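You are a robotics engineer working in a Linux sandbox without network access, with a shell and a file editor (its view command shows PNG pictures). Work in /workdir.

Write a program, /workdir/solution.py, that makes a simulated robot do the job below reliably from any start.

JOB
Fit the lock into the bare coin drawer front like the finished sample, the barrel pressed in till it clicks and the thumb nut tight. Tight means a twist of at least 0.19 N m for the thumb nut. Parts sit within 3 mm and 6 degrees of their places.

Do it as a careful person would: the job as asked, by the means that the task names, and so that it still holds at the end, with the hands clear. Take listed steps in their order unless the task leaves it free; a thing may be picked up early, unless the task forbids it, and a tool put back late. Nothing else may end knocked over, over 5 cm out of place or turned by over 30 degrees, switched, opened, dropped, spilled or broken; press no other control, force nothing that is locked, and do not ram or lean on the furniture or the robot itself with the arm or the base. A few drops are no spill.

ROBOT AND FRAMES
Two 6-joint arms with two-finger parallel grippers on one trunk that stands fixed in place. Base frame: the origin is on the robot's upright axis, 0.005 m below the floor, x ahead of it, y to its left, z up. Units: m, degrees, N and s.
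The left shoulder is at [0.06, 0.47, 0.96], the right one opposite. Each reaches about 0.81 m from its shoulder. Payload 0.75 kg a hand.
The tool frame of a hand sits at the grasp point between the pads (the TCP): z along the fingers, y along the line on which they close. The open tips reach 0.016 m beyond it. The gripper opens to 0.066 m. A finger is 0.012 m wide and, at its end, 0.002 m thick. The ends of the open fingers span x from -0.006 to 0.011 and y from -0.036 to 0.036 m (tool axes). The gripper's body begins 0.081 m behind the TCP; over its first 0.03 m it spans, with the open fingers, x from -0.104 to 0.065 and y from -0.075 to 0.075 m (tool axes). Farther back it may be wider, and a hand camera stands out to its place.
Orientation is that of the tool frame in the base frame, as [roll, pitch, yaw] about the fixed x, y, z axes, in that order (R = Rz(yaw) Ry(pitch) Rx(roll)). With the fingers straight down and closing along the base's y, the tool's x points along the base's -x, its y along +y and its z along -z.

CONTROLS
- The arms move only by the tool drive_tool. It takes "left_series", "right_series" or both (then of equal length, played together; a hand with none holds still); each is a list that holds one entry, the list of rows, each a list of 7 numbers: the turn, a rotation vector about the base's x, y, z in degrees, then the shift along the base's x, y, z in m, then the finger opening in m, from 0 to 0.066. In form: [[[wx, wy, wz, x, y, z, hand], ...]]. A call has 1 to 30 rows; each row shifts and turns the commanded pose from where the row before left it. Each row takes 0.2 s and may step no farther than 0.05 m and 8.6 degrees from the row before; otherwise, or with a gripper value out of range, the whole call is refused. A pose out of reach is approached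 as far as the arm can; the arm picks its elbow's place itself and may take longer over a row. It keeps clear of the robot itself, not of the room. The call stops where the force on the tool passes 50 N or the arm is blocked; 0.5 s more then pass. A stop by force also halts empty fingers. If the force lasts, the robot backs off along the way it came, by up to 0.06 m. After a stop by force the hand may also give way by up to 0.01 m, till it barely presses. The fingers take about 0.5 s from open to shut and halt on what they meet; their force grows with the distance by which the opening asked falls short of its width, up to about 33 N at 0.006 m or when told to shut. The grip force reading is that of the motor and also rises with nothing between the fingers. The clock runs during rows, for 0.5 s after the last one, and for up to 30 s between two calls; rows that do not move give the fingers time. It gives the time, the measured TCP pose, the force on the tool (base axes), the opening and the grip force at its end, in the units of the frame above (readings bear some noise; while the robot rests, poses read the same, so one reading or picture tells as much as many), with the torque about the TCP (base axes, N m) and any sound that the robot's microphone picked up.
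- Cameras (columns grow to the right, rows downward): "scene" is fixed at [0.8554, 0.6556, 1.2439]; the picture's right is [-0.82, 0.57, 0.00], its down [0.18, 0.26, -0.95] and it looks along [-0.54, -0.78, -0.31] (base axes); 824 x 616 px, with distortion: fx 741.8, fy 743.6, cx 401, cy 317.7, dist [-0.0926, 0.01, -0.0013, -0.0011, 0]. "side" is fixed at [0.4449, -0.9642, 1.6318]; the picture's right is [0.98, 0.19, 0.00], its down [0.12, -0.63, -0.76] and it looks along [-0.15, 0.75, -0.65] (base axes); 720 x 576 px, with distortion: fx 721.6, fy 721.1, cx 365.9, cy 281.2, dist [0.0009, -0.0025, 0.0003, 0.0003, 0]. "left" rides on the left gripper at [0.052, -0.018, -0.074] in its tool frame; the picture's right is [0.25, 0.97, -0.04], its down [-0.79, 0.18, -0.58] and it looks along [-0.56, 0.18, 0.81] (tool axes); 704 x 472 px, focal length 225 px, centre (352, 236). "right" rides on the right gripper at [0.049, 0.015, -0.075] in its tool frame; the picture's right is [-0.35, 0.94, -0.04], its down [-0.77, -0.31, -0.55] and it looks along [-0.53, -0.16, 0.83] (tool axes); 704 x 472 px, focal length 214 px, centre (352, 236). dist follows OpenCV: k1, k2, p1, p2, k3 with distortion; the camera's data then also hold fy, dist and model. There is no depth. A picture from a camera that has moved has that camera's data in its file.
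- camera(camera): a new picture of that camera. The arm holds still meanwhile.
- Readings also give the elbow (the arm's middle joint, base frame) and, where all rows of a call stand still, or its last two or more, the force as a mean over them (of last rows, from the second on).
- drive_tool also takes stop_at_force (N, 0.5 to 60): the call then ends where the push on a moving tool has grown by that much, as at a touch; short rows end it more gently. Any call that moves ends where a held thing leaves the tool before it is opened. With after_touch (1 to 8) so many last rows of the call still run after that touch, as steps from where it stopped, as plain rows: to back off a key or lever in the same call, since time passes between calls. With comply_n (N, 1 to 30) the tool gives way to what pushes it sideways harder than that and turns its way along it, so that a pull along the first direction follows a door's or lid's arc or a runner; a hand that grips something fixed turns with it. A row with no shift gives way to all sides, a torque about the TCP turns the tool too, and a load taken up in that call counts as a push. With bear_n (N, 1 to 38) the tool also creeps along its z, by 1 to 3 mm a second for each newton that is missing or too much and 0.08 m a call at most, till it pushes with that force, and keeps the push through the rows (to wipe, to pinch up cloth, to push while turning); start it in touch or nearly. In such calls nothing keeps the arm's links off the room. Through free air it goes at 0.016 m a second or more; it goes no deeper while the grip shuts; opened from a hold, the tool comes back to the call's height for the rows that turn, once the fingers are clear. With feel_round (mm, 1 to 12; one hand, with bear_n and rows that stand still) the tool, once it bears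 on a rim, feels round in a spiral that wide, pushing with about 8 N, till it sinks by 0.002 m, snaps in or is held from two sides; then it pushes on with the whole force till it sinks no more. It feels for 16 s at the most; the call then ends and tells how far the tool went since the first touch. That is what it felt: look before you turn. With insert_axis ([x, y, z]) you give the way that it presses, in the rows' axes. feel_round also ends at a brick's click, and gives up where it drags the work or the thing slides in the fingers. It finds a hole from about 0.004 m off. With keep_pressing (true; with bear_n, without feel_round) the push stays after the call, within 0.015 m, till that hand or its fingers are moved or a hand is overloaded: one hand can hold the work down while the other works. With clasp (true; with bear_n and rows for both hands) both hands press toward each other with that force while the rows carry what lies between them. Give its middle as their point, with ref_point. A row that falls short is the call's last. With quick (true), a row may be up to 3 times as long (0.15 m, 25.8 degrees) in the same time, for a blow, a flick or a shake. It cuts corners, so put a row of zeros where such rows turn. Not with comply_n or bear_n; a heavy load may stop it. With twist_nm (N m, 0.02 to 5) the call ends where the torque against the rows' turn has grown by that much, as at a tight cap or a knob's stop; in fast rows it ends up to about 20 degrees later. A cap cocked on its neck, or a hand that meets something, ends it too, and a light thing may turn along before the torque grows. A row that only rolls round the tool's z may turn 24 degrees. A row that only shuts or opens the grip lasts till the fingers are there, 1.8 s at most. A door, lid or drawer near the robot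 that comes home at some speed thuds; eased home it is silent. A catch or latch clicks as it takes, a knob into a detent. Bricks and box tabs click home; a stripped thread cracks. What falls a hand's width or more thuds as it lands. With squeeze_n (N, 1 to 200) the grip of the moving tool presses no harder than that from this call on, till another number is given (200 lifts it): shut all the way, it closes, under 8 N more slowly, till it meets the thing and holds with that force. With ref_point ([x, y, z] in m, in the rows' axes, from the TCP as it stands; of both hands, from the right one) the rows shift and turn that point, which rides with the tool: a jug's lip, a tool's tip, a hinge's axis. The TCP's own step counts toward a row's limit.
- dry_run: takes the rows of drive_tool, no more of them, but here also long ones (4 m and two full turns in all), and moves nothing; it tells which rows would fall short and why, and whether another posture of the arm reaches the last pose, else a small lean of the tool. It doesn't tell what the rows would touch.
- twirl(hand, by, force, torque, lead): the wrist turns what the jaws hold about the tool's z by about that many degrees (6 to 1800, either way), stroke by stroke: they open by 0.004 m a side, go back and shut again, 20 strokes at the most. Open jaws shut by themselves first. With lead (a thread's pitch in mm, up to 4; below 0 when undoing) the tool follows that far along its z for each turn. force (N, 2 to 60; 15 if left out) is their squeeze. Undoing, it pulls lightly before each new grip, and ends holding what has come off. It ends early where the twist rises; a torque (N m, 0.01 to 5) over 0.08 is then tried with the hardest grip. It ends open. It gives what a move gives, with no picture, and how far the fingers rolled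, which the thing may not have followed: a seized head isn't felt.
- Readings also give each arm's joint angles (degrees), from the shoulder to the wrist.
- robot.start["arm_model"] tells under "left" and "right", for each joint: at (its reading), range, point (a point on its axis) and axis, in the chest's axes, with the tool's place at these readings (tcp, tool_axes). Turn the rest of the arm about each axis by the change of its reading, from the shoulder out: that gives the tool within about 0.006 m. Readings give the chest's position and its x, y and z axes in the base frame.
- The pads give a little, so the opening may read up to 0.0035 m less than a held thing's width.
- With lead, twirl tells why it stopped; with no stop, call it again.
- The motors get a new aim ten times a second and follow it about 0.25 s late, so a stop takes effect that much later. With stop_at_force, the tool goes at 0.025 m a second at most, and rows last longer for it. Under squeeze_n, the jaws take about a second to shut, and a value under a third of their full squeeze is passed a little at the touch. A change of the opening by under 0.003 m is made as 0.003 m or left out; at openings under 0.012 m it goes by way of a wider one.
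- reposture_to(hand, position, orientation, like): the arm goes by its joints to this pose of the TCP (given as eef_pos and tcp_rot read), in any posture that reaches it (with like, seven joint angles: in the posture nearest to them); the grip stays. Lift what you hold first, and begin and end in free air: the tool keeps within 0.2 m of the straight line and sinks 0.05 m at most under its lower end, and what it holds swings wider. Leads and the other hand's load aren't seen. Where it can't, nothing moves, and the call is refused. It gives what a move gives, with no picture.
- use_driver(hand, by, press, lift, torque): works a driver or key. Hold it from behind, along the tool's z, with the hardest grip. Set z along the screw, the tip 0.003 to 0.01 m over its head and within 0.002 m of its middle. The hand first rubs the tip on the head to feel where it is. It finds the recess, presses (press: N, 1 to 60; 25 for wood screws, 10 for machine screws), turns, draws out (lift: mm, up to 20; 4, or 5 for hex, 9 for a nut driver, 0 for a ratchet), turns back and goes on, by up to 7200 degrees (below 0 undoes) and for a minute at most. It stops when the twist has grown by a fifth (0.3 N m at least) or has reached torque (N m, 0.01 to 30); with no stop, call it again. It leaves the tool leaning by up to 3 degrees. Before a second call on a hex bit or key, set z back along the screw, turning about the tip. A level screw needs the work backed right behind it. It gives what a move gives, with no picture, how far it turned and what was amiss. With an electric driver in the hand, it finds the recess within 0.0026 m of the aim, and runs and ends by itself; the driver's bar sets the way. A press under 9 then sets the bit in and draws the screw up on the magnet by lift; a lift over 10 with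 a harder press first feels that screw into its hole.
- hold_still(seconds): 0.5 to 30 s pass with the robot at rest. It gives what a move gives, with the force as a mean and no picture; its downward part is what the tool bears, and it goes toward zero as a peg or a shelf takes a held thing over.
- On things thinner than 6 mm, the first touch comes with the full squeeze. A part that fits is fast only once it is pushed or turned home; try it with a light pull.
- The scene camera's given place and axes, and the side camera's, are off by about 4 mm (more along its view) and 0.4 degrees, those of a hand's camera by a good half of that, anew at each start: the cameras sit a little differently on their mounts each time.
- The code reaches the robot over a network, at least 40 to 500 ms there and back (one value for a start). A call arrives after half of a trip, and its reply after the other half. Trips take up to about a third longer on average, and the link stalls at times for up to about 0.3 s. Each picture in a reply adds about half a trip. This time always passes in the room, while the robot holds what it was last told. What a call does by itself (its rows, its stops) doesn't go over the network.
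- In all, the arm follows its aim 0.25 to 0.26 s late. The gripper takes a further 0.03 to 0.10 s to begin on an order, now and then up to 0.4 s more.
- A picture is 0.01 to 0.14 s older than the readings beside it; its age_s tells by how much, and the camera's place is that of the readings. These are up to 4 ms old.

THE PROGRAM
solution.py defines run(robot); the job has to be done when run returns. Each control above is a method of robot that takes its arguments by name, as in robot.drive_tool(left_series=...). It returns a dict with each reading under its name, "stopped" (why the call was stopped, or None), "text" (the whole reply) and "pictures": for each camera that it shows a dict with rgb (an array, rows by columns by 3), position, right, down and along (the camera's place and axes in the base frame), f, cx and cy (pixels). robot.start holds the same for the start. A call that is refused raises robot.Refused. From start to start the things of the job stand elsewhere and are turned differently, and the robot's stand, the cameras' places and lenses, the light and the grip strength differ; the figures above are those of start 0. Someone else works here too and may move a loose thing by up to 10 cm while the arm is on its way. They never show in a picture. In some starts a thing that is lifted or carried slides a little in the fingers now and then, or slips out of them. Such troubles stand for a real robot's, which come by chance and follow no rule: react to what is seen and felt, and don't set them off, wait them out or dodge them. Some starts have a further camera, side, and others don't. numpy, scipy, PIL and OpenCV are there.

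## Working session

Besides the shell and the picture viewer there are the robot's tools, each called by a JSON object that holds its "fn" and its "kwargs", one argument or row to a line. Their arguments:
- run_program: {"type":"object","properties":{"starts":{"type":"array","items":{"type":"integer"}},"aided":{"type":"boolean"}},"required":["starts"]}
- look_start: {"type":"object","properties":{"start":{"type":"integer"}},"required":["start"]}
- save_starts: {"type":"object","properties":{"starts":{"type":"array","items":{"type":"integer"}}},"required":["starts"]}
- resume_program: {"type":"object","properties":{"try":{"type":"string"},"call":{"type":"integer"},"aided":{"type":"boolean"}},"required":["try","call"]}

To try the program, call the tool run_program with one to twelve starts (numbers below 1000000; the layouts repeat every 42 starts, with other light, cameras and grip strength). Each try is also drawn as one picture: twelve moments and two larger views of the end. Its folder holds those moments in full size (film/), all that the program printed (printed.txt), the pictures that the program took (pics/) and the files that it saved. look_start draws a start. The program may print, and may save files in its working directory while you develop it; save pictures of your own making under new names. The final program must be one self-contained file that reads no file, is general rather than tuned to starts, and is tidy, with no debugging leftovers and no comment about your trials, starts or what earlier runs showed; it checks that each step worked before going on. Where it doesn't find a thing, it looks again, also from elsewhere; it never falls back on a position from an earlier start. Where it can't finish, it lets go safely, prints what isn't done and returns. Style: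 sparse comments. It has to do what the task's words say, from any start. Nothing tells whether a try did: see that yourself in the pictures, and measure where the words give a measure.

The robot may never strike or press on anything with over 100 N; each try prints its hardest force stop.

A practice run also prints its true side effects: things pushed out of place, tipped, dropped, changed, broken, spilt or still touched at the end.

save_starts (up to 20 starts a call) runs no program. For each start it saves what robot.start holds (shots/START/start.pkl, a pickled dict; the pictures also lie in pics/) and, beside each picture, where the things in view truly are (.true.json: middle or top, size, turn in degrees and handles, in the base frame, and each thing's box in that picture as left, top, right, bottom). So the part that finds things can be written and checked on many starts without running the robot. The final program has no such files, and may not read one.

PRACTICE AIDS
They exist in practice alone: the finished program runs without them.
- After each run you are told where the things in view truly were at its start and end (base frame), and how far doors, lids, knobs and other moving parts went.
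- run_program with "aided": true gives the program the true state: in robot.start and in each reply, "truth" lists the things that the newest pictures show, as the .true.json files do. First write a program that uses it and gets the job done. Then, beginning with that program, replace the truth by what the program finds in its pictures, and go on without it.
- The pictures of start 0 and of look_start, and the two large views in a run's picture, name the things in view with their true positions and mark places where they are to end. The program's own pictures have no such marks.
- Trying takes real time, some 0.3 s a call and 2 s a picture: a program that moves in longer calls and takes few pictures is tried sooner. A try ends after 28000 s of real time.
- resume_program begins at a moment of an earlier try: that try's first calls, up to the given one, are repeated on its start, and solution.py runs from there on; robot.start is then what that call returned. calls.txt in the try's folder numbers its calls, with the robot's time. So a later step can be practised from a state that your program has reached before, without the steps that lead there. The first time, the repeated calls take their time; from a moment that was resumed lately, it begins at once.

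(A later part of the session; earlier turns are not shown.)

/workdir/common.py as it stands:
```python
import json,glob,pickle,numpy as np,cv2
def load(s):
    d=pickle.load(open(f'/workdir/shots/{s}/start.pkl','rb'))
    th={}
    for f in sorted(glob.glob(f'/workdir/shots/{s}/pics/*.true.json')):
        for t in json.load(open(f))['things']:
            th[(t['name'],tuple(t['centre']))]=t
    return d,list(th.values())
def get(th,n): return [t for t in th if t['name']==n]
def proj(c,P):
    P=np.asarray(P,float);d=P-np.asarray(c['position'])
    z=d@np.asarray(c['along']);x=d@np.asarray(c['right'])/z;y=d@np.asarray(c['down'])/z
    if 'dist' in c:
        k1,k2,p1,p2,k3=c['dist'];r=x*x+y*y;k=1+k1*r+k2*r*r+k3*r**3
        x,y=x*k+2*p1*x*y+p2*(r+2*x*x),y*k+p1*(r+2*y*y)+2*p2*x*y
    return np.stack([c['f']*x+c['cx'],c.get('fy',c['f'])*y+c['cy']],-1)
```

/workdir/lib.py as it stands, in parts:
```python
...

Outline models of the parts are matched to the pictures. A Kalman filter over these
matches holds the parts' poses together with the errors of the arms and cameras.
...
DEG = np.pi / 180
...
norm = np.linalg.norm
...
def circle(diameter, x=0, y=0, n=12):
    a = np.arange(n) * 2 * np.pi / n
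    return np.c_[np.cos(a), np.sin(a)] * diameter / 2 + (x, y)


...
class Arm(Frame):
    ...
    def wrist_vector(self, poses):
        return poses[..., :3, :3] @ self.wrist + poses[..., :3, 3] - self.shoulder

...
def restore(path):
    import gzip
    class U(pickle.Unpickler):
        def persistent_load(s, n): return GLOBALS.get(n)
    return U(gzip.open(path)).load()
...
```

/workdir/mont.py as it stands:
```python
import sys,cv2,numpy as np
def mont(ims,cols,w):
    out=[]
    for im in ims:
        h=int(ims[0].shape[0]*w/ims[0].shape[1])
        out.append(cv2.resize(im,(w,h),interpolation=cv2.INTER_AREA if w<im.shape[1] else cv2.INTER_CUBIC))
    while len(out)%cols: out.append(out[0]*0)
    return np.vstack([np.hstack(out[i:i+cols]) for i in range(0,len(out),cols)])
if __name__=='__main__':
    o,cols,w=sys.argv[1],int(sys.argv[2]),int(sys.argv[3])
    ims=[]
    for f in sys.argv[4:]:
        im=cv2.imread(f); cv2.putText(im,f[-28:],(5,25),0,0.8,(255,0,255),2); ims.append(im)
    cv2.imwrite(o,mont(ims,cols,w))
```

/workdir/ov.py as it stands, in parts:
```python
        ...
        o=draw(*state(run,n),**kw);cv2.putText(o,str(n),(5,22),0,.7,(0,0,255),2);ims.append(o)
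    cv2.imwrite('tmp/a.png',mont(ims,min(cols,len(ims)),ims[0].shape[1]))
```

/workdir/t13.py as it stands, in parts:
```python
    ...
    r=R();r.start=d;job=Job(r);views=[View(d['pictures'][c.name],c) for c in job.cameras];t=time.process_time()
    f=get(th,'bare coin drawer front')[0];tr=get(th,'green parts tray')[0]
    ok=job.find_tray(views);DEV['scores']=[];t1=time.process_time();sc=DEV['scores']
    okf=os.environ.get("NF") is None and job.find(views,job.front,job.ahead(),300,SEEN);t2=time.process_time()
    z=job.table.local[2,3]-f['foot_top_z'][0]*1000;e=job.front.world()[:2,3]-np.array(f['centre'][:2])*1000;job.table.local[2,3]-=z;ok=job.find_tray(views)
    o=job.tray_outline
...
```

```bash
cd /workdir; grep -E "<<|!!" runs/016_start14/log.txt | sed 's/  */ /g' | cut -c1-150 | head -150
```

```text
#0 << find front True [ 416.5 -108.3 858.2] 86 cpu 5.5
#8 << find nut False cpu 0.1
#8 << find barrel True [ 412.0 -303.7 866.3] 69 cpu 0.1
#8 << find cam True [ 378.5 -363.2 872.4] 30 cpu 0.4
#8 << find bar True [ 356.6 -228.0 864.2] 98 cpu 0.7
#8 << find bar True [ 404.7 -218.6 864.1] 88 cpu 0.6
#10 << find nut False cpu 0.1
#12 << find nut True [ 334.0 -309.1 862.7] 2 cpu 0.2
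#12 << survey cpu 9.0
#12 << plan barrel [ 413.9 -301.6 863.0] 69 cpu 0.0
#26 << pick right barrel True [ 409.6 -302.3 924.8] 69 cpu 0.4
#47 press_home/nudge t59 [429.6 -92.7 891.2] lag [ -2.2 -4.0 -17.3] F [ 0.9 0.5 22.7] M -0.05 w17.5 g33 !! None ['heard: snap']
#52 << insert right barrel True [422.2 -94.3 862.0] -4 rel [ 0.5 -0.1 4.0 0.1 -0.1 -90.5] cpu 1.1
#52 << fit barrel [422.2 -94.3 862.0] -4 rel [ 0.5 -0.1 4.0 0.1 -0.1 -90.5] cpu 1.6
#52 << plan bar [ 356.0 -226.7 862.2] 98 cpu 0.0
#67 << pick right bar True [ 351.4 -230.1 931.7] 99 cpu 0.5
#103 << insert right bar True [400.2 -63.4 867.3] 86 rel [31.0 27.2 11.9 0.0 0.1 -0.2] cpu 1.8
#103 << fit bar [400.2 -63.4 867.3] 86 rel [31.0 27.2 11.9 0.0 0.1 -0.2] cpu 2.3
#103 << plan bar [ 405.0 -218.1 860.1] 88 cpu 0.0
#108 guide/nudge t128 [ 409.8 -220.2 924.2] lag [ 0.1 -0.8 -20.5] F [5.8 5.3 0.3] M -0.05 w23.3 g0 !! None ['right hand out of reach, approached as fa
#109 guide/nudge t129 [ 408.8 -219.2 924.3] lag [ 1.1 -2.3 -39.4] F [3.7 2.7 0.7] M -0.04 w23.3 g0 !! None ['right hand out of reach, approached as fa
#110 guide/nudge t130 [ 408.2 -218.0 924.2] lag [ 2.5 -4.7 -58.1] F [4.0 3.0 0.0] M -0.02 w23.3 g0 !! None ['right hand out of reach, approached as fa
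#111 guide/nudge t131 [ 407.4 -216.9 924.4] lag [ 3.8 -6.7 -77.0] F [3.7 1.8 0.6] M -0.02 w23.3 g0 !! None ['right hand out of reach, approached as fa
#112 guide/nudge t132 [ 407.1 -216.6 924.4] lag [ 4.0 -6.5 -95.9] F [4.6 3.4 0.4] M -0.03 w23.3 g0 !! None ['right hand out of reach, approached as fa
#113 guide/nudge t132 [ 405.9 -215.0 923.9] lag [ 5.2 -8.0 -114.3] F [5.4 2.9 2.3] M -0.06 w23.3 g0 !! None ['right hand out of reach, approached as f
#114 guide/nudge t133 [ 404.9 -214.4 923.0] lag [ 6.5 -9.0 -131.8] F [3.2 3.1 0.5] M -0.06 w23.3 g0 !! None ['right hand out of reach, approached as f
#115 guide/nudge t134 [ 404.7 -213.4 923.0] lag [ 6.8 -9.7 -149.3] F [5.5 4.4 1.2] M -0.07 w23.3 g0 !! None ['right hand out of reach, approached as f
#116 guide/nudge t135 [ 403.6 -212.4 922.8] lag [ 7.8 -10.7 -166.5] F [4.9 2.6 1.6] M -0.03 w23.3 g0 !! None ['right hand out of reach, approached as 
#117 guide/nudge t136 [ 402.8 -211.2 922.6] lag [ 8.6 -11.7 -183.5] F [3.9 2.1 0.4] M 0.0 w23.3 g0 !! None ['right hand out of reach, approached as fa
#118 guide/nudge t136 [ 402.2 -210.7 921.4] lag [ 9.1 -12.0 -199.3] F [5.1 2.1 0.7] M 0.02 w23.3 g0 !! None ['right hand out of reach, approached as f
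#119 guide/nudge t137 [ 401.7 -210.0 921.5] lag [ 9.6 -12.6 -215.1] F [4.3 2.5 0.4] M -0.02 w23.3 g0 !! None ['right hand out of reach, approached as 
#121 guide/nudge t138 [ 400.3 -208.0 921.2] lag [ 11.3 -14.4 -247.5] F [5.7 4.3 0.6] M -0.05 w23.3 g0 !! None ['right hand out of reach, approached as
#122 guide/nudge t139 [ 400.0 -208.5 919.3] lag [ 11.5 -13.6 -277.9] F [5.3 3.8 0.0] M 0.01 w23.3 g0 !! None ['right hand out of reach, approached as 
#123 guide/nudge t140 [ 398.7 -206.6 919.4] lag [ 12.9 -15.4 -308.5] F [4.4 3.3 0.9] M 0.0 w23.3 g0 !! None ['right hand out of reach, approached as f
#124 guide/nudge t140 [ 397.8 -206.4 918.6] lag [ 13.6 -15.4 -338.2] F [6.0 3.8 1.6] M -0.04 w23.3 g0 !! None ['right hand out of reach, approached as
#125 guide/nudge t141 [ 397.5 -205.4 918.5] lag [ 13.9 -16.3 -367.8] F [5.4 3.5 2.2] M -0.03 w23.3 g0 !! None ['right hand out of reach, approached as
#126 guide/nudge t142 [ 396.0 -203.4 917.7] lag [ 15.3 -18.2 -396.6] F [4.5 3.2 0.8] M -0.03 w23.3 g0 !! None ['right hand out of reach, approached as
#127 guide/nudge t143 [ 394.7 -203.0 916.2] lag [ 16.5 -18.3 -423.8] F [5.0 4.5 0.7] M -0.05 w23.3 g0 !! None ['right hand out of reach, approached as
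#128 guide/nudge t144 [ 394.0 -202.2 916.2] lag [ 17.1 -18.9 -451.0] F [4.8 3.5 1.6] M -0.05 w23.3 g0 !! None ['right hand out of reach, approached as
#129 guide/nudge t144 [ 392.8 -201.8 914.6] lag [ 18.3 -19.2 -476.7] F [4.3 4.1 0.2] M -0.07 w23.3 g0 !! None ['right hand out of reach, approached as
#130 guide/nudge t145 [ 391.1 -200.2 912.0] lag [ 19.9 -20.7 -499.7] F [ 6.3 4.8 -0.3] M -0.04 w23.3 g0 !! None ['right hand out of reach, approached 
#131 guide/nudge t146 [ 391.2 -200.2 912.0] lag [ 19.7 -20.4 -522.7] F [4.3 3.7 0.0] M -0.04 w23.3 g0 !! None ['right hand out of reach, approached as
#132 guide/nudge t147 [ 390.7 -199.2 912.3] lag [ 20.2 -21.4 -546.0] F [ 3.7 2.9 -1.4] M -0.03 w23.3 g0 !! None ['right hand out of reach, approached 
#134 rise/move t153 [ 383.7 -188.8 1175.1] lag [ 6.2 -10.1 -209.7] F [ -9.2 -8.8 -10.7] M 0.11 w23.3 g0 !! None ['right hand out of reach, approached 
#135 rise/move t154 [ 383.7 -188.6 1175.3] lag [ 6.2 -10.3 -209.9] F [-4.3 -5.6 -5.6] M 0.1 w23.3 g0 !! None ['right hand out of reach, approached as 
#135 << pick right bar False [ 405.1 -217.9 859.9] 88 cpu 0.6
#135 << plan bar [ 405.1 -217.9 859.9] 88 cpu 0.0
#139 guide/nudge t164 [ 406.7 -219.2 927.4] lag [ 3.8 -2.1 -28.4] F [-1.3 -0.7 2.3] M -0.01 w23.3 g0 !! None ['right hand out of reach, approached as 
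#140 guide/nudge t164 [ 405.0 -217.6 926.1] lag [ 7.4 -4.7 -25.1] F [2.2 1.5 3.7] M -0.04 w23.3 g0 !! None ['right hand out of reach, approached as fa
#141 guide/nudge t165 [ 404.4 -216.8 925.2] lag [ 8.1 -5.7 -45.3] F [0.8 0.0 2.1] M -0.03 w23.3 g0 !! None ['right hand out of reach, approached as fa
#142 guide/nudge t166 [ 403.8 -216.1 924.1] lag [ 8.5 -6.4 -64.3] F [1.8 0.4 1.9] M -0.02 w23.3 g0 !! None ['right hand out of reach, approached as fa
#143 guide/nudge t167 [ 403.4 -215.6 924.1] lag [ 8.8 -6.9 -83.3] F [1.8 0.5 1.8] M -0.03 w23.3 g0 !! None ['right hand out of reach, approached as fa
#144 guide/nudge t167 [ 401.7 -214.2 923.7] lag [ 10.4 -8.3 -101.9] F [2.1 0.9 3.9] M 0.0 w23.3 g0 !! None ['right hand out of reach, approached as fa
#145 guide/nudge t168 [ 401.3 -213.4 923.5] lag [ 10.6 -8.9 -120.3] F [1.5 1.2 2.1] M -0.02 w23.3 g0 !! None ['right hand out of reach, approached as 
#146 guide/nudge t169 [ 400.8 -212.4 923.6] lag [ 11.0 -9.9 -138.8] F [2.2 1.1 2.9] M -0.04 w23.3 g0 !! None ['right hand out of reach, approached as 
#147 guide/nudge t170 [ 400.0 -211.1 923.6] lag [ 11.7 -11.2 -157.2] F [2.9 1.4 3.3] M -0.03 w23.3 g0 !! None ['right hand out of reach, approached as
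#148 guide/nudge t171 [ 399.0 -210.8 922.4] lag [ 12.5 -11.4 -174.4] F [2.4 1.8 2.8] M -0.03 w23.3 g0 !! None ['right hand out of reach, approached as
#149 guide/nudge t171 [ 398.3 -210.3 922.0] lag [ 13.2 -11.8 -191.2] F [2.5 1.8 3.0] M -0.08 w23.3 g0 !! None ['right hand out of reach, approached as
#150 guide/nudge t172 [ 397.6 -209.4 920.5] lag [ 13.9 -12.6 -206.5] F [2.0 1.2 2.8] M -0.04 w23.3 g0 !! None ['right hand out of reach, approached as
#152 guide/nudge t173 [ 396.8 -208.6 920.6] lag [ 15.1 -13.0 -238.3] F [1.8 0.7 2.2] M -0.04 w23.3 g0 !! None ['right hand out of reach, approached as
#153 guide/nudge t174 [ 396.2 -207.4 920.6] lag [ 15.7 -14.0 -270.0] F [1.2 1.1 2.9] M -0.05 w23.3 g0 !! None ['right hand out of reach, approached as
#154 guide/nudge t175 [ 394.9 -206.2 919.9] lag [ 16.9 -15.1 -301.0] F [2.0 2.0 3.1] M -0.06 w23.3 g0 !! None ['right hand out of reach, approached as
#155 guide/nudge t176 [ 394.0 -205.3 919.2] lag [ 17.6 -15.8 -331.4] F [2.2 0.6 3.8] M -0.05 w23.3 g0 !! None ['right hand out of reach, approached as
#156 guide/nudge t176 [ 393.5 -204.7 918.6] lag [ 18.1 -16.3 -361.1] F [1.1 0.6 3.4] M -0.07 w23.3 g0 !! None ['right hand out of reach, approached as
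#157 guide/nudge t177 [ 392.4 -203.4 917.3] lag [ 19.1 -17.5 -389.5] F [2.0 1.3 3.0] M -0.06 w23.3 g0 !! None ['right hand out of reach, approached as
#158 guide/nudge t178 [ 391.1 -202.6 917.0] lag [ 20.3 -18.2 -417.6] F [1.6 1.4 2.9] M -0.03 w23.3 g0 !! None ['right hand out of reach, approached as
#159 guide/nudge t179 [ 390.0 -201.1 915.9] lag [ 21.2 -19.5 -444.6] F [1.4 1.5 3.3] M -0.07 w23.3 g0 !! None ['right hand out of reach, approached as
#160 guide/nudge t180 [ 389.6 -200.2 915.8] lag [ 21.5 -20.3 -471.4] F [1.6 1.6 2.7] M -0.03 w23.3 g0 !! None ['right hand out of reach, approached as
#161 guide/nudge t180 [ 388.2 -199.4 914.1] lag [ 22.8 -21.0 -496.6] F [1.1 1.1 3.2] M -0.06 w23.3 g0 !! None ['right hand out of reach, approached as
#162 guide/nudge t181 [ 387.4 -198.6 913.7] lag [ 23.5 -21.6 -521.3] F [1.5 1.6 3.2] M -0.04 w23.3 g0 !! None ['right hand out of reach, approached as
#163 guide/nudge t182 [ 386.8 -198.6 912.8] lag [ 24.0 -21.5 -545.1] F [0.3 0.5 2.5] M -0.04 w23.3 g0 !! None ['right hand out of reach, approached as
#165 rise/move t188 [ 375.2 -187.7 1183.3] lag [ 11.4 -11.4 -217.5] F [ -9.0 -9.1 -10.9] M 0.07 w23.3 g0 !! None ['right hand out of reach, approached
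#166 rise/move t189 [ 374.8 -188.6 1184.9] lag [ 11.8 -10.5 -219.1] F [ -8.5 -10.4 -11.3] M 0.1 w23.3 g0 !! None ['right hand out of reach, approached
#166 << pick right bar False [ 405.4 -217.6 860.0] 88 cpu 0.6
#166 << plan bar [ 405.4 -217.6 860.0] 88 cpu 0.0
#170 guide/nudge t199 [ 406.4 -217.5 927.0] lag [ 5.1 -4.3 -27.3] F [1.1 1.6 4.0] M -0.07 w23.3 g0 !! None ['right hand out of reach, approached as fa
#171 guide/nudge t199 [ 404.4 -216.4 925.3] lag [ 7.6 -5.8 -24.2] F [-1.5 -0.8 1.3] M -0.07 w23.3 g0 !! None ['right hand out of reach, approached as 
#172 guide/nudge t200 [ 403.7 -215.6 924.3] lag [ 8.7 -6.8 -43.4] F [ 0.8 -0.1 1.5] M -0.03 w23.3 g0 !! None ['right hand out of reach, approached as 
#173 guide/nudge t201 [ 403.0 -214.7 924.3] lag [ 9.3 -7.6 -62.5] F [-0.8 0.0 2.0] M -0.02 w23.3 g0 !! None ['right hand out of reach, approached as f
#174 guide/nudge t202 [ 402.6 -214.2 924.3] lag [ 9.6 -8.0 -81.6] F [1.3 0.7 2.1] M -0.05 w23.3 g0 !! None ['right hand out of reach, approached as fa
#175 guide/nudge t202 [ 401.5 -212.4 924.3] lag [ 10.6 -9.8 -100.7] F [0.0 0.9 3.5] M -0.06 w23.3 g0 !! None ['right hand out of reach, approached as 
#176 guide/nudge t203 [ 401.2 -211.5 924.2] lag [ 10.7 -10.6 -119.7] F [2.5 1.2 3.6] M -0.03 w23.3 g0 !! None ['right hand out of reach, approached as
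#177 guide/nudge t204 [ 400.7 -210.9 923.9] lag [ 11.1 -11.2 -138.3] F [2.2 1.3 3.9] M -0.06 w23.3 g0 !! None ['right hand out of reach, approached as
#178 guide/nudge t205 [ 400.0 -209.8 923.7] lag [ 11.7 -12.2 -156.7] F [1.6 0.6 3.2] M -0.04 w23.3 g0 !! None ['right hand out of reach, approached as
#179 guide/nudge t206 [ 398.9 -209.7 921.9] lag [ 12.7 -12.3 -173.3] F [2.4 1.1 3.1] M -0.07 w23.3 g0 !! None ['right hand out of reach, approached as
#180 guide/nudge t206 [ 397.9 -208.3 921.4] lag [ 13.7 -13.5 -189.4] F [1.6 1.3 2.7] M -0.02 w23.3 g0 !! None ['right hand out of reach, approached as
#181 guide/nudge t207 [ 397.6 -207.8 921.5] lag [ 13.9 -13.8 -205.6] F [2.1 0.6 2.7] M -0.04 w23.3 g0 !! None ['right hand out of reach, approached as
#183 guide/nudge t208 [ 396.2 -206.5 920.4] lag [ 15.6 -15.1 -236.9] F [2.2 1.5 3.1] M -0.06 w23.3 g0 !! None ['right hand out of reach, approached as
#184 guide/nudge t209 [ 395.8 -205.9 920.2] lag [ 15.9 -15.5 -268.1] F [1.7 1.4 2.3] M -0.06 w23.3 g0 !! None ['right hand out of reach, approached as
#185 guide/nudge t210 [ 395.1 -204.9 920.1] lag [ 16.6 -16.4 -299.1] F [1.9 1.0 3.4] M -0.03 w23.3 g0 !! None ['right hand out of reach, approached as
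#186 guide/nudge t211 [ 394.5 -204.0 919.3] lag [ 17.1 -17.2 -329.3] F [2.3 0.8 2.7] M -0.08 w23.3 g0 !! None ['right hand out of reach, approached as
#187 guide/nudge t211 [ 392.7 -202.9 918.4] lag [ 18.8 -18.2 -358.6] F [ 1.1 -0.2 2.9] M -0.02 w23.3 g0 !! None ['right hand out of reach, approached 
#188 guide/nudge t212 [ 392.0 -202.2 917.5] lag [ 19.4 -18.7 -387.0] F [1.9 0.5 3.8] M -0.08 w23.3 g0 !! None ['right hand out of reach, approached as
#189 guide/nudge t213 [ 391.1 -201.1 916.6] lag [ 20.2 -19.7 -414.5] F [2.4 1.3 2.2] M -0.07 w23.3 g0 !! None ['right hand out of reach, approached as
#190 guide/nudge t214 [ 389.6 -199.9 915.3] lag [ 21.6 -20.7 -440.7] F [1.8 0.7 3.2] M -0.08 w23.3 g0 !! None ['right hand out of reach, approached as
#191 guide/nudge t215 [ 389.0 -198.9 915.3] lag [ 22.1 -21.5 -466.8] F [1.5 1.8 2.7] M -0.07 w23.3 g0 !! None ['right hand out of reach, approached as
#192 guide/nudge t215 [ 388.4 -198.6 914.1] lag [ 22.6 -21.7 -491.7] F [2.6 1.8 2.6] M -0.09 w23.3 g0 !! None ['right hand out of reach, approached as
#193 guide/nudge t216 [ 387.8 -197.9 914.2] lag [ 23.2 -22.3 -516.8] F [1.9 0.7 3.4] M -0.06 w23.3 g0 !! None ['right hand out of reach, approached as
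#194 guide/nudge t217 [ 385.9 -196.6 912.4] lag [ 25.0 -23.5 -540.0] F [1.9 1.1 3.2] M -0.04 w23.3 g0 !! None ['right hand out of reach, approached as
#196 rise/move t223 [ 377.2 -185.0 1180.8] lag [ 8.5 -12.4 -215.6] F [-5.5 -6.8 -6.2] M 0.08 w23.3 g0 !! None ['right hand out of reach, approached as
#197 rise/move t224 [ 376.3 -185.4 1181.5] lag [ 9.4 -12.0 -216.3] F [-8.0 -8.7 -9.6] M 0.11 w23.3 g0 !! None ['right hand out of reach, approached as
#197 << pick right bar False [ 405.7 -217.3 860.1] 88 cpu 0.5
#197 << plan bar [ 405.7 -217.3 860.1] 88 cpu 0.0
#212 << pick right bar True [ 401.1 -218.7 928.3] 88 cpu 0.5
#215 guide/nudge t248 [ 449.8 -122.7 937.1] lag [ -1.1 -3.3 -24.0] F [12.4 11.9 0.8] M -0.05 w10.3 g32 !! None ['right hand out of reach, approached a
#216 guide/nudge t249 [ 449.2 -122.4 936.1] lag [ -1.3 -6.3 -49.1] F [14.0 11.2 0.1] M -0.06 w10.3 g33 !! None ['right hand out of reach, approached a
#217 guide/nudge t250 [ 448.0 -121.7 936.0] lag [ 0.2 -7.5 -74.1] F [12.1 11.8 0.6] M 0.02 w10.3 g33 !! None ['right hand out of reach, approached as 
#218 guide/nudge t250 [ 447.5 -120.8 935.1] lag [ 1.5 -8.4 -98.2] F [12.2 11.9 0.3] M -0.03 w10.3 g33 !! None ['right hand out of reach, approached as
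#219 guide/nudge t251 [ 446.6 -119.7 935.4] lag [ 3.0 -9.3 -122.6] F [ 8.5 6.9 -2.4] M 0.01 w10.3 g33 !! None ['right hand out of reach, approached as
#220 guide/nudge t252 [ 445.9 -120.3 934.4] lag [ 4.1 -8.4 -145.9] F [12.8 12.0 -0.2] M -0.02 w10.3 g33 !! None ['right hand out of reach, approached 
#221 guide/nudge t253 [ 445.4 -119.8 934.4] lag [ 5.0 -8.8 -169.2] F [11.1 10.9 -0.6] M -0.02 w10.3 g33 !! None ['right hand out of reach, approached 
#222 guide/nudge t254 [ 444.3 -118.7 933.6] lag [ 6.4 -9.7 -191.8] F [11.9 10.9 -0.9] M -0.03 w10.3 g33 !! None ['right hand out of reach, approached 
#224 guide/nudge t255 [ 443.7 -118.0 933.4] lag [ 7.1 -10.3 -215.0] F [12.1 11.9 -0.2] M -0.05 w10.3 g33 !! None ['right hand out of reach, approached
#225 guide/nudge t255 [ 443.2 -117.2 932.5] lag [ 7.6 -11.0 -237.4] F [11.4 12.9 -0.6] M 0.01 w10.3 g33 !! None ['right hand out of reach, approached 
#226 guide/nudge t256 [ 442.5 -117.0 931.9] lag [ 8.2 -11.1 -259.1] F [11.8 10.7 -0.4] M -0.03 w10.3 g33 !! None ['right hand out of reach, approached
#227 guide/nudge t257 [ 440.8 -115.7 931.8] lag [ 10.0 -12.3 -280.7] F [11.9 12.1 -0.7] M -0.06 w10.3 g33 !! None ['right hand out of reach, approache
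#228 guide/nudge t258 [ 439.9 -114.7 931.9] lag [ 10.9 -13.0 -302.4] F [ 9.8 9.8 -0.6] M 0.0 w10.3 g33 !! None ['right hand out of reach, approached a
#229 guide/nudge t259 [ 439.1 -114.7 930.6] lag [ 11.6 -12.8 -322.7] F [11.0 10.2 -0.2] M -0.01 w10.3 g33 !! None ['right hand out of reach, approache
#230 guide/nudge t259 [ 437.0 -113.5 929.9] lag [ 13.8 -13.9 -342.2] F [10.7 12.0 -0.2] M -0.05 w10.3 g33 !! None ['right hand out of reach, approache
#231 guide/nudge t260 [ 436.2 -112.8 928.4] lag [ 14.5 -14.3 -360.3] F [11.0 11.4 -1.1] M -0.05 w10.3 g33 !! None ['right hand out of reach, approache
#233 guide/nudge t261 [ 435.8 -112.3 928.1] lag [ 14.9 -14.9 -378.9] F [11.1 10.4 -1.2] M -0.07 w10.2 g33 !! None ['right hand out of reach, approache
#234 guide/nudge t262 [ 435.3 -111.7 927.8] lag [ 15.3 -15.5 -397.2] F [ 8.0 7.8 -1.6] M -0.03 w10.2 g33 !! None ['right hand out of reach, approached
#235 guide/nudge t263 [ 433.1 -110.9 927.2] lag [ 17.5 -16.2 -415.0] F [11.2 11.9 0.1] M -0.05 w10.2 g33 !! None ['right hand out of reach, approached
#236 guide/nudge t264 [ 432.4 -110.5 926.2] lag [ 18.0 -16.3 -431.6] F [10.9 12.4 -0.8] M -0.04 w10.2 g33 !! None ['right hand out of reach, approache
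#237 guide/nudge t264 [ 431.6 -110.5 925.3] lag [ 18.8 -16.2 -447.4] F [10.6 11.4 -0.8] M -0.04 w10.2 g34 !! None ['right hand out of reach, approache
#238 guide/nudge t265 [ 430.3 -109.7 925.0] lag [ 20.1 -16.9 -475.9] F [ 5.9 5.7 -3.2] M -0.01 w10.2 g33 !! None ['right hand out of reach, approached
#239 guide/nudge t266 [ 429.8 -108.4 924.0] lag [ 20.5 -18.0 -503.3] F [ 9.9 10.2 -0.8] M -0.04 w10.2 g33 !! None ['right hand out of reach, approache
#240 guide/nudge t267 [ 429.3 -108.7 922.8] lag [ 20.9 -17.6 -529.5] F [10.8 11.5 -1.5] M -0.06 w10.2 g32 !! None ['right hand out of reach, approache
#241 guide/nudge t268 [ 428.9 -108.2 923.0] lag [ 21.3 -18.0 -555.9] F [ 9.3 10.4 -1.4] M 0.0 w10.2 g33 !! None ['right hand out of reach, approached 
#242 guide/nudge t269 [ 427.0 -107.6 922.0] lag [ 23.1 -18.6 -581.3] F [11.1 10.4 -0.4] M -0.02 w10.2 g33 !! None ['right hand out of reach, approache
#243 guide/nudge t269 [ 425.6 -107.2 920.9] lag [ 24.4 -18.8 -605.5] F [10.7 10.5 -1.4] M -0.04 w10.2 g33 !! None ['right hand out of reach, approache
#244 guide/nudge t270 [ 424.6 -107.2 919.6] lag [ 25.3 -18.6 -628.4] F [ 8.2 9.5 -1.5] M -0.1 w10.2 g33 !! None ['right hand out of reach, approached 
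#245 guide/nudge t271 [ 423.6 -106.4 918.7] lag [ 26.3 -19.3 -650.5] F [ 9.9 11.3 0.1] M -0.05 w10.2 g33 !! None ['right hand out of reach, approached
#246 guide/nudge t272 [ 423.3 -106.1 918.7] lag [ 26.5 -19.5 -672.5] F [ 4.4 4.5 -3.3] M 0.01 w10.2 g33 !! None ['right hand out of reach, approached 
#247 guide/nudge t272 [ 422.7 -106.8 916.9] lag [ 27.0 -18.7 -692.7] F [10.4 9.8 -1.1] M -0.06 w10.2 g33 !! None ['right hand out of reach, approached
#248 guide/nudge t273 [ 422.8 -106.6 917.2] lag [ 26.9 -18.9 -713.1] F [10.1 10.1 -2.2] M -0.03 w10.2 g33 !! None ['right hand out of reach, approache
#249 guide/nudge t274 [ 422.5 -107.2 916.2] lag [ 27.2 -18.2 -732.6] F [ 9.9 10.1 -2.1] M -0.06 w10.2 g33 !! None ['right hand out of reach, approache
#250 guide/nudge t275 [ 422.7 -107.0 915.3] lag [ 27.0 -18.4 -751.1] F [10.3 9.3 -1.1] M -0.15 w10.2 g33 !! None ['right hand out of reach, approached
#251 guide/nudge t276 [ 422.0 -107.8 915.1] lag [ 27.7 -17.5 -769.4] F [10.8 9.4 -0.7] M -0.13 w10.2 g33 !! None ['right hand out of reach, approached
#253 insert/relax t277 [ 413.2 -101.6 944.1] lag [ 8.8 -6.2 -28.0] F [ 1.8 1.6 -5.6] M 0.01 w10.2 g33 !! None ['right hand out of reach, approached as
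#297 guide/nudge t333 [ 434.7 -121.9 918.4] lag [15.7 -4.6 6.2] F [ 1.6 2.5 -3.4] M -0.02 w10.2 g33 !! None ['right hand out of reach, approached as f
#298 guide/nudge t334 [ 435.0 -122.0 918.7] lag [15.7 -4.2 6.5] F [ 4.2 5.2 -1.9] M -0.06 w10.2 g33 !! None ['right hand out of reach, approached as f
#299 guide/nudge t334 [ 434.3 -120.9 917.7] lag [16.4 -5.3 4.9] F [ 8.3 8.8 -1.8] M -0.06 w10.2 g33 !! None ['right hand out of reach, approached as f
#300 guide/nudge t335 [ 433.1 -121.0 916.5] lag [17.5 -5.1 6.7] F [ 8.3 7.4 -2.1] M -0.07 w10.2 g33 !! None ['right hand out of reach, approached as f
#301 guide/nudge t336 [ 432.7 -120.6 916.2] lag [17.8 -5.4 7.6] F [ 5.4 6.2 -2.7] M -0.05 w10.2 g33 !! None ['right hand out of reach, approached as f
#302 guide/nudge t337 [ 431.3 -120.4 915.7] lag [19.1 -5.6 8.7] F [ 8.7 9.0 -1.1] M -0.06 w10.2 g33 !! None ['right hand out of reach, approached as f
#303 guide/nudge t338 [ 429.5 -118.9 915.4] lag [20.8 -7.0 9.5] F [ 8.3 9.9 -0.8] M -0.08 w10.2 g33 !! None ['right hand out of reach, approached as f
#304 guide/nudge t338 [ 428.5 -118.5 914.0] lag [21.6 -7.3 11.5] F [ 8.4 9.1 -1.8] M -0.08 w10.2 g33 !! None ['right hand out of reach, approached as 
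#306 guide/nudge t340 [ 427.7 -117.3 913.6] lag [ -2.6 -11.8 12.5] F [ 8.8 9.2 -1.9] M -0.04 w10.2 g33 !! None ['right hand out of reach, approached a
#307 guide/nudge t340 [ 426.3 -117.9 913.6] lag [ -5.9 -13.7 13.1] F [ 7.5 7.9 -1.9] M -0.09 w10.2 g33 !! None ['right hand out of reach, approached a
```

View /workdir/runs/016_start14/film.png

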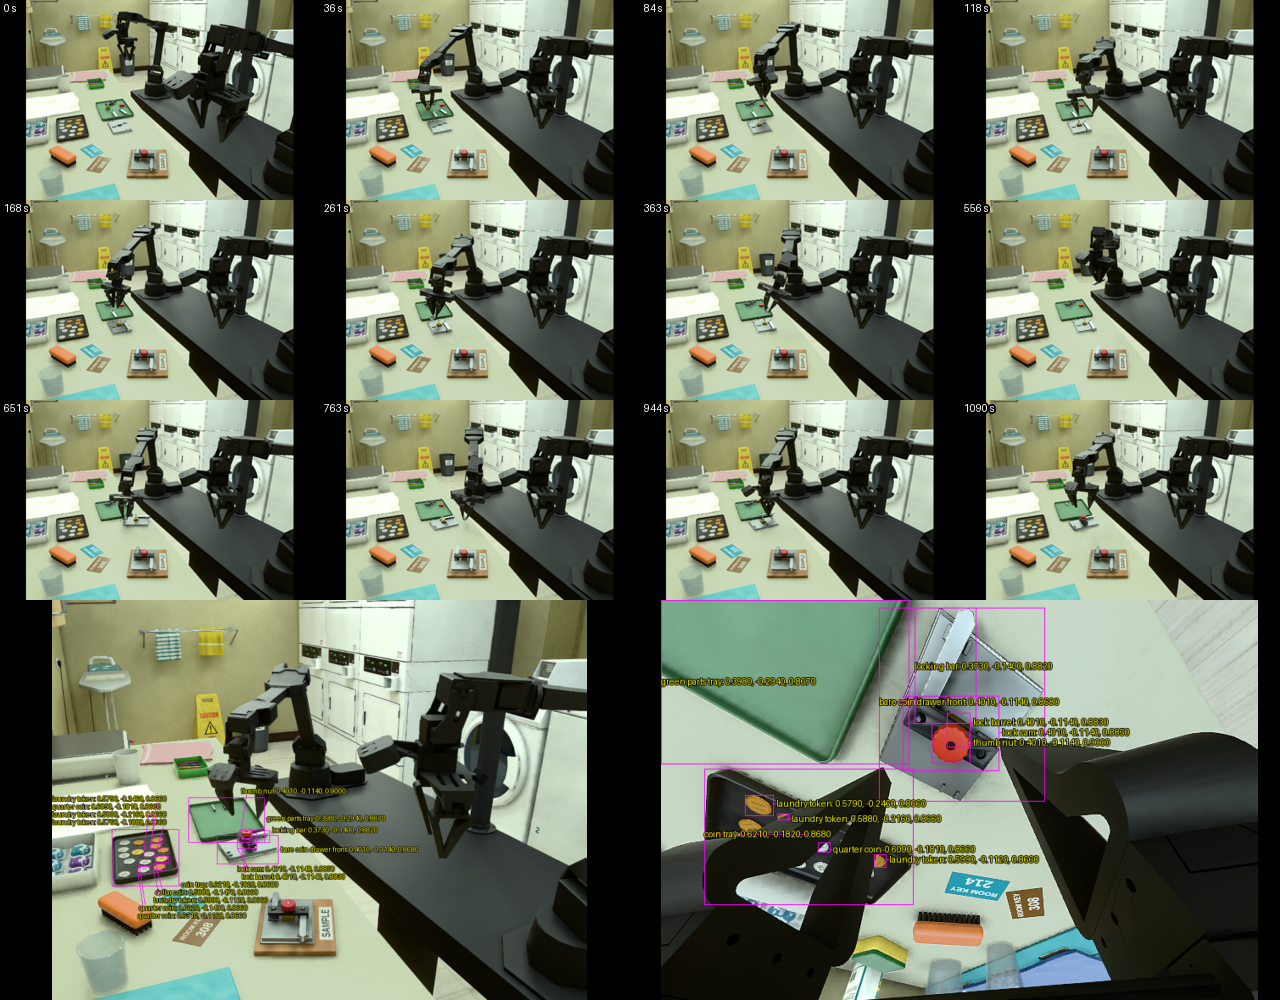

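```bash
cd /workdir; grep -E "^#(108|215|297) " runs/016_start14/log.txt | grep '!!' | sed 's/.*!!//' | cut -c1-600; grep '!!' runs/016_start14/log.txt | sed 's/.*!!//; s/[0-9.-]\+/N/g' | sort | uniq -c | sort -rn | cut -c1-330 | head -8; python - <<'E'
from ov import *
for n in (59,104,105,119,120,213,214,222,223):
    try: j=restore(f'runs/016_start14/ck/{n:03d}.pkl')
    except Exception as e: continue
    a=j.arms[1];print(n,a.joints/DEG,a.reading[:3,2]*100,norm(a.wrist_vector(a.reading)))
from common import load
d,_=load(14);print(d['arm_model']['right']['range'])
E
```

```text
 None ['right hand out of reach, approached as far as the arm can: row 2 (row 2: joint 6 at its end (1 is at the shoulder); short by 0.002 m and 5.0 degrees)']
 None ['right hand out of reach, approached as far as the arm can: row 3 (row 3: joint 6 at its end (1 is at the shoulder); short by 0.004 m and 4.0 degrees)']
 None ['right hand out of reach, approached as far as the arm can: row 2 (row 2: joint 6 at its end (1 is at the shoulder); short by 0.003 m and 5.0 degrees)']
    437  None ['right hand out of reach, approached as far as the arm can: row N (row N: joint N at its end (N is at the shoulder); short by N m and N degrees)']
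      1  None ['right hand out of reach, approached as far as the arm can: row N (row N: joint N at its end (N is at the shoulder); short by N m and N degrees)', 'heard: thud, thud']
      1  None ['heard: thud, thud']
      1  None ['heard: snap']
105 [  35.8   17.8   85.2    0.7   79.3 -170.8] [ -4.0  -1.4 -99.9] 484.0630610821368
119 [  38.7   17.6   93.3   -3.5   68.7 -175.3] [  4.1  -4.0 -99.8] 457.0749057173914
120 [  38.7   17.6   93.3   -3.5   68.7 -175.3] [  4.1  -4.0 -99.8] 457.0749057173914
213 [  41.3   35.8   56.2   -0.2   88.5 -170.3] [  -0.6   -1.0 -100.0] 559.9127533525805
214 [  41.3   35.8   56.2   -0.2   88.5 -170.3] [  -0.6   -1.0 -100.0] 559.9127533525805
222 [  44.1   34.6   63.1   -4.4   81.3 -175.4] [  6.6  -4.3 -99.7] 545.0602769392021
223 [  44.1   34.6   63.1   -4.4   81.3 -175.4] [  6.6  -4.3 -99.7] 545.0602769392021
[[-175.0, 175.0], [-104.0, 70.0], [0.0, 0.0], [2.0, 178.0], [-175.0, 175.0], [-105.0, 126.0], [-175.0, 175.0]]
```

```bash
cd /workdir; grep -E "<<|thud" runs/016_start14/log.txt | grep -v "plan" | sed 's/  */ /g' | cut -c1-140 | tail -n +20 | head -50; echo; grep -E "<<" runs/016_start5/log.txt | sed 's/  */ /g' | cut -c1-140
```

```text
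#487 << insert right bar False [ 142.4 1.8 1100.7] -165 cpu 6.9
#714 << insert right bar False [ 65.9 51.9 900.1] -66 cpu 7.3
#737 let_go/grip t833 [ 357.8 -279.0 1229.6] lag [ 0.3 2.6 -281.2] F [4.5 3.8 5.4] M -0.04 w16.2 g0 !! None ['heard: thud, thud']
#738 rise/move t834 [ 356.0 -277.4 1230.3] lag [-26.0 -23.2 42.0] F [2.9 0.2 2.2] M -0.02 w16.2 g0 !! None ['right hand out of reach, approa
#747 << find bar True [ 390.3 -145.1 857.3] -0 cpu 0.6
#747 << search bar right [ 390.3 -145.1 857.3] -0 cpu 0.6
#747 << set_down right bar [ 390.3 -145.1 857.3] -0 cpu 1.1
#751 << find bar True [ 371.8 -138.2 857.4] -180 cpu 0.8
#751 << search bar right [ 371.8 -138.2 857.4] -180 cpu 0.8
#751 << pick right bar False [ 371.8 -138.2 857.4] -180 cpu 0.9
#785 << pick right bar False [ 370.8 -137.3 857.6] -180 cpu 0.5
#803 << pick right bar True [ 370.1 -140.2 928.9] -179 cpu 0.4
#805 << find front False [402.5 -95.2 857.8] 83 cpu 0.9
#807 << find front True [ 400.8 -114.9 858.1] 1 cpu 0.9
#807 << search front right [ 400.8 -114.9 858.1] 1 cpu 1.9
#807 << insert right bar False [ 421.8 -125.4 1028.7] -97 cpu 2.2
#846 << insert right bar True [ 374.4 -137.4 868.3] 180 rel [-32.4 -27.4 11.9 0.0 -0.0 179.6] cpu 1.2
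#846 << fit bar [ 374.4 -137.4 868.3] 180 rel [-32.4 -27.4 11.9 0.0 -0.0 179.6] cpu 23.3
#861 << pick right cam True [ 378.4 -357.0 932.8] 31 cpu 0.4
#920 << insert right cam True [ 400.4 -111.4 879.0] 90 rel [ 1.0 0.3 23.4 -0.0 -0.0 89.9] cpu 2.3
#920 << fit cam [ 400.4 -111.4 879.0] 90 rel [ 1.0 0.3 23.4 -0.0 -0.0 89.9] cpu 2.7
#923 << find nut True [ 338.4 -378.2 860.3] 1 cpu 0.1
#923 << search nut right [ 338.4 -378.2 860.3] 1 cpu 0.1
#923 << pick right nut False [ 338.4 -378.2 860.3] 1 cpu 0.3
#937 << pick right nut True [ 335.7 -377.2 936.3] 2 cpu 0.3
#963 << insert right nut True [ 400.0 -110.7 888.9] -45 rel [ 0.6 0.6 35.2 -0.0 -0.0 -44.9] cpu 1.0
#963 << fit nut [ 400.0 -110.7 888.9] -45 rel [ 0.6 0.6 35.2 -0.0 -0.0 -44.9] cpu 2.4

#0 << find front True [490.9 119.9 857.8] 88 cpu 5.2
#10 << find nut True [ 452.9 -193.3 857.6] 0 cpu 0.2
#10 << find barrel True [ 520.3 -206.8 858.4] 31 cpu 0.1
#10 << find cam True [ 502.3 -272.7 865.3] 153 cpu 0.5
#10 << find bar True [ 518.0 -104.9 858.4] 102 cpu 0.7
#10 << find bar True [ 466.4 -139.8 858.7] -23 cpu 0.7
#10 << survey cpu 8.7
#10 << plan barrel [ 526.2 -208.7 858.7] 31 cpu 0.1
#27 << pick right barrel True [ 528.5 -207.5 912.3] 32 cpu 0.5
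#40 << set_down right barrel [434.4 31.6 851.8] 45 cpu 0.5
#40 << plan barrel [434.4 31.6 851.8] 45 cpu 0.0
#59 << pick left barrel True [432.2 34.9 910.3] 45 cpu 0.5
#61 << find front True [546.9 46.2 850.1] 88 cpu 1.1
#61 << search front left [546.9 46.2 850.1] 88 cpu 1.1
#61 << insert left barrel False [490.2 108.7 916.5] 88 cpu 1.4
```

```bash
cd /workdir; cat > t15.py <<'E'
from lib import *
from common import load,get,proj
from mont import mont
ims=[]
for s in map(int,sys.argv[1:]):
    d,th=load(s);f=get(th,'bare coin drawer front')[0];z=f['foot_top_z'][0]
    y,x=np.meshgrid(np.arange(500,-450,-2.),np.arange(800,250,-2.))
    c=d['pictures']['side'];u=proj(c,np.dstack([x/1000,y/1000,0*x+z])).astype(np.float32)
    o=cv2.remap(c['rgb'][...,::-1],u[...,0],u[...,1],cv2.INTER_LINEAR)
    for sy in (470,-470): cv2.circle(o,(int((500-sy)/2),int((800-60)/2)),int(570/2),(255,0,255),1)
    cv2.putText(o,str(s),(5,22),0,.7,(0,0,255),2);ims.append(o)
cv2.imwrite('tmp/a.png',mont(ims,3,475))
E
python t15.py 0 5 7 8 13 15 20 21 23 35 14 19
```

```text
(no output)
```

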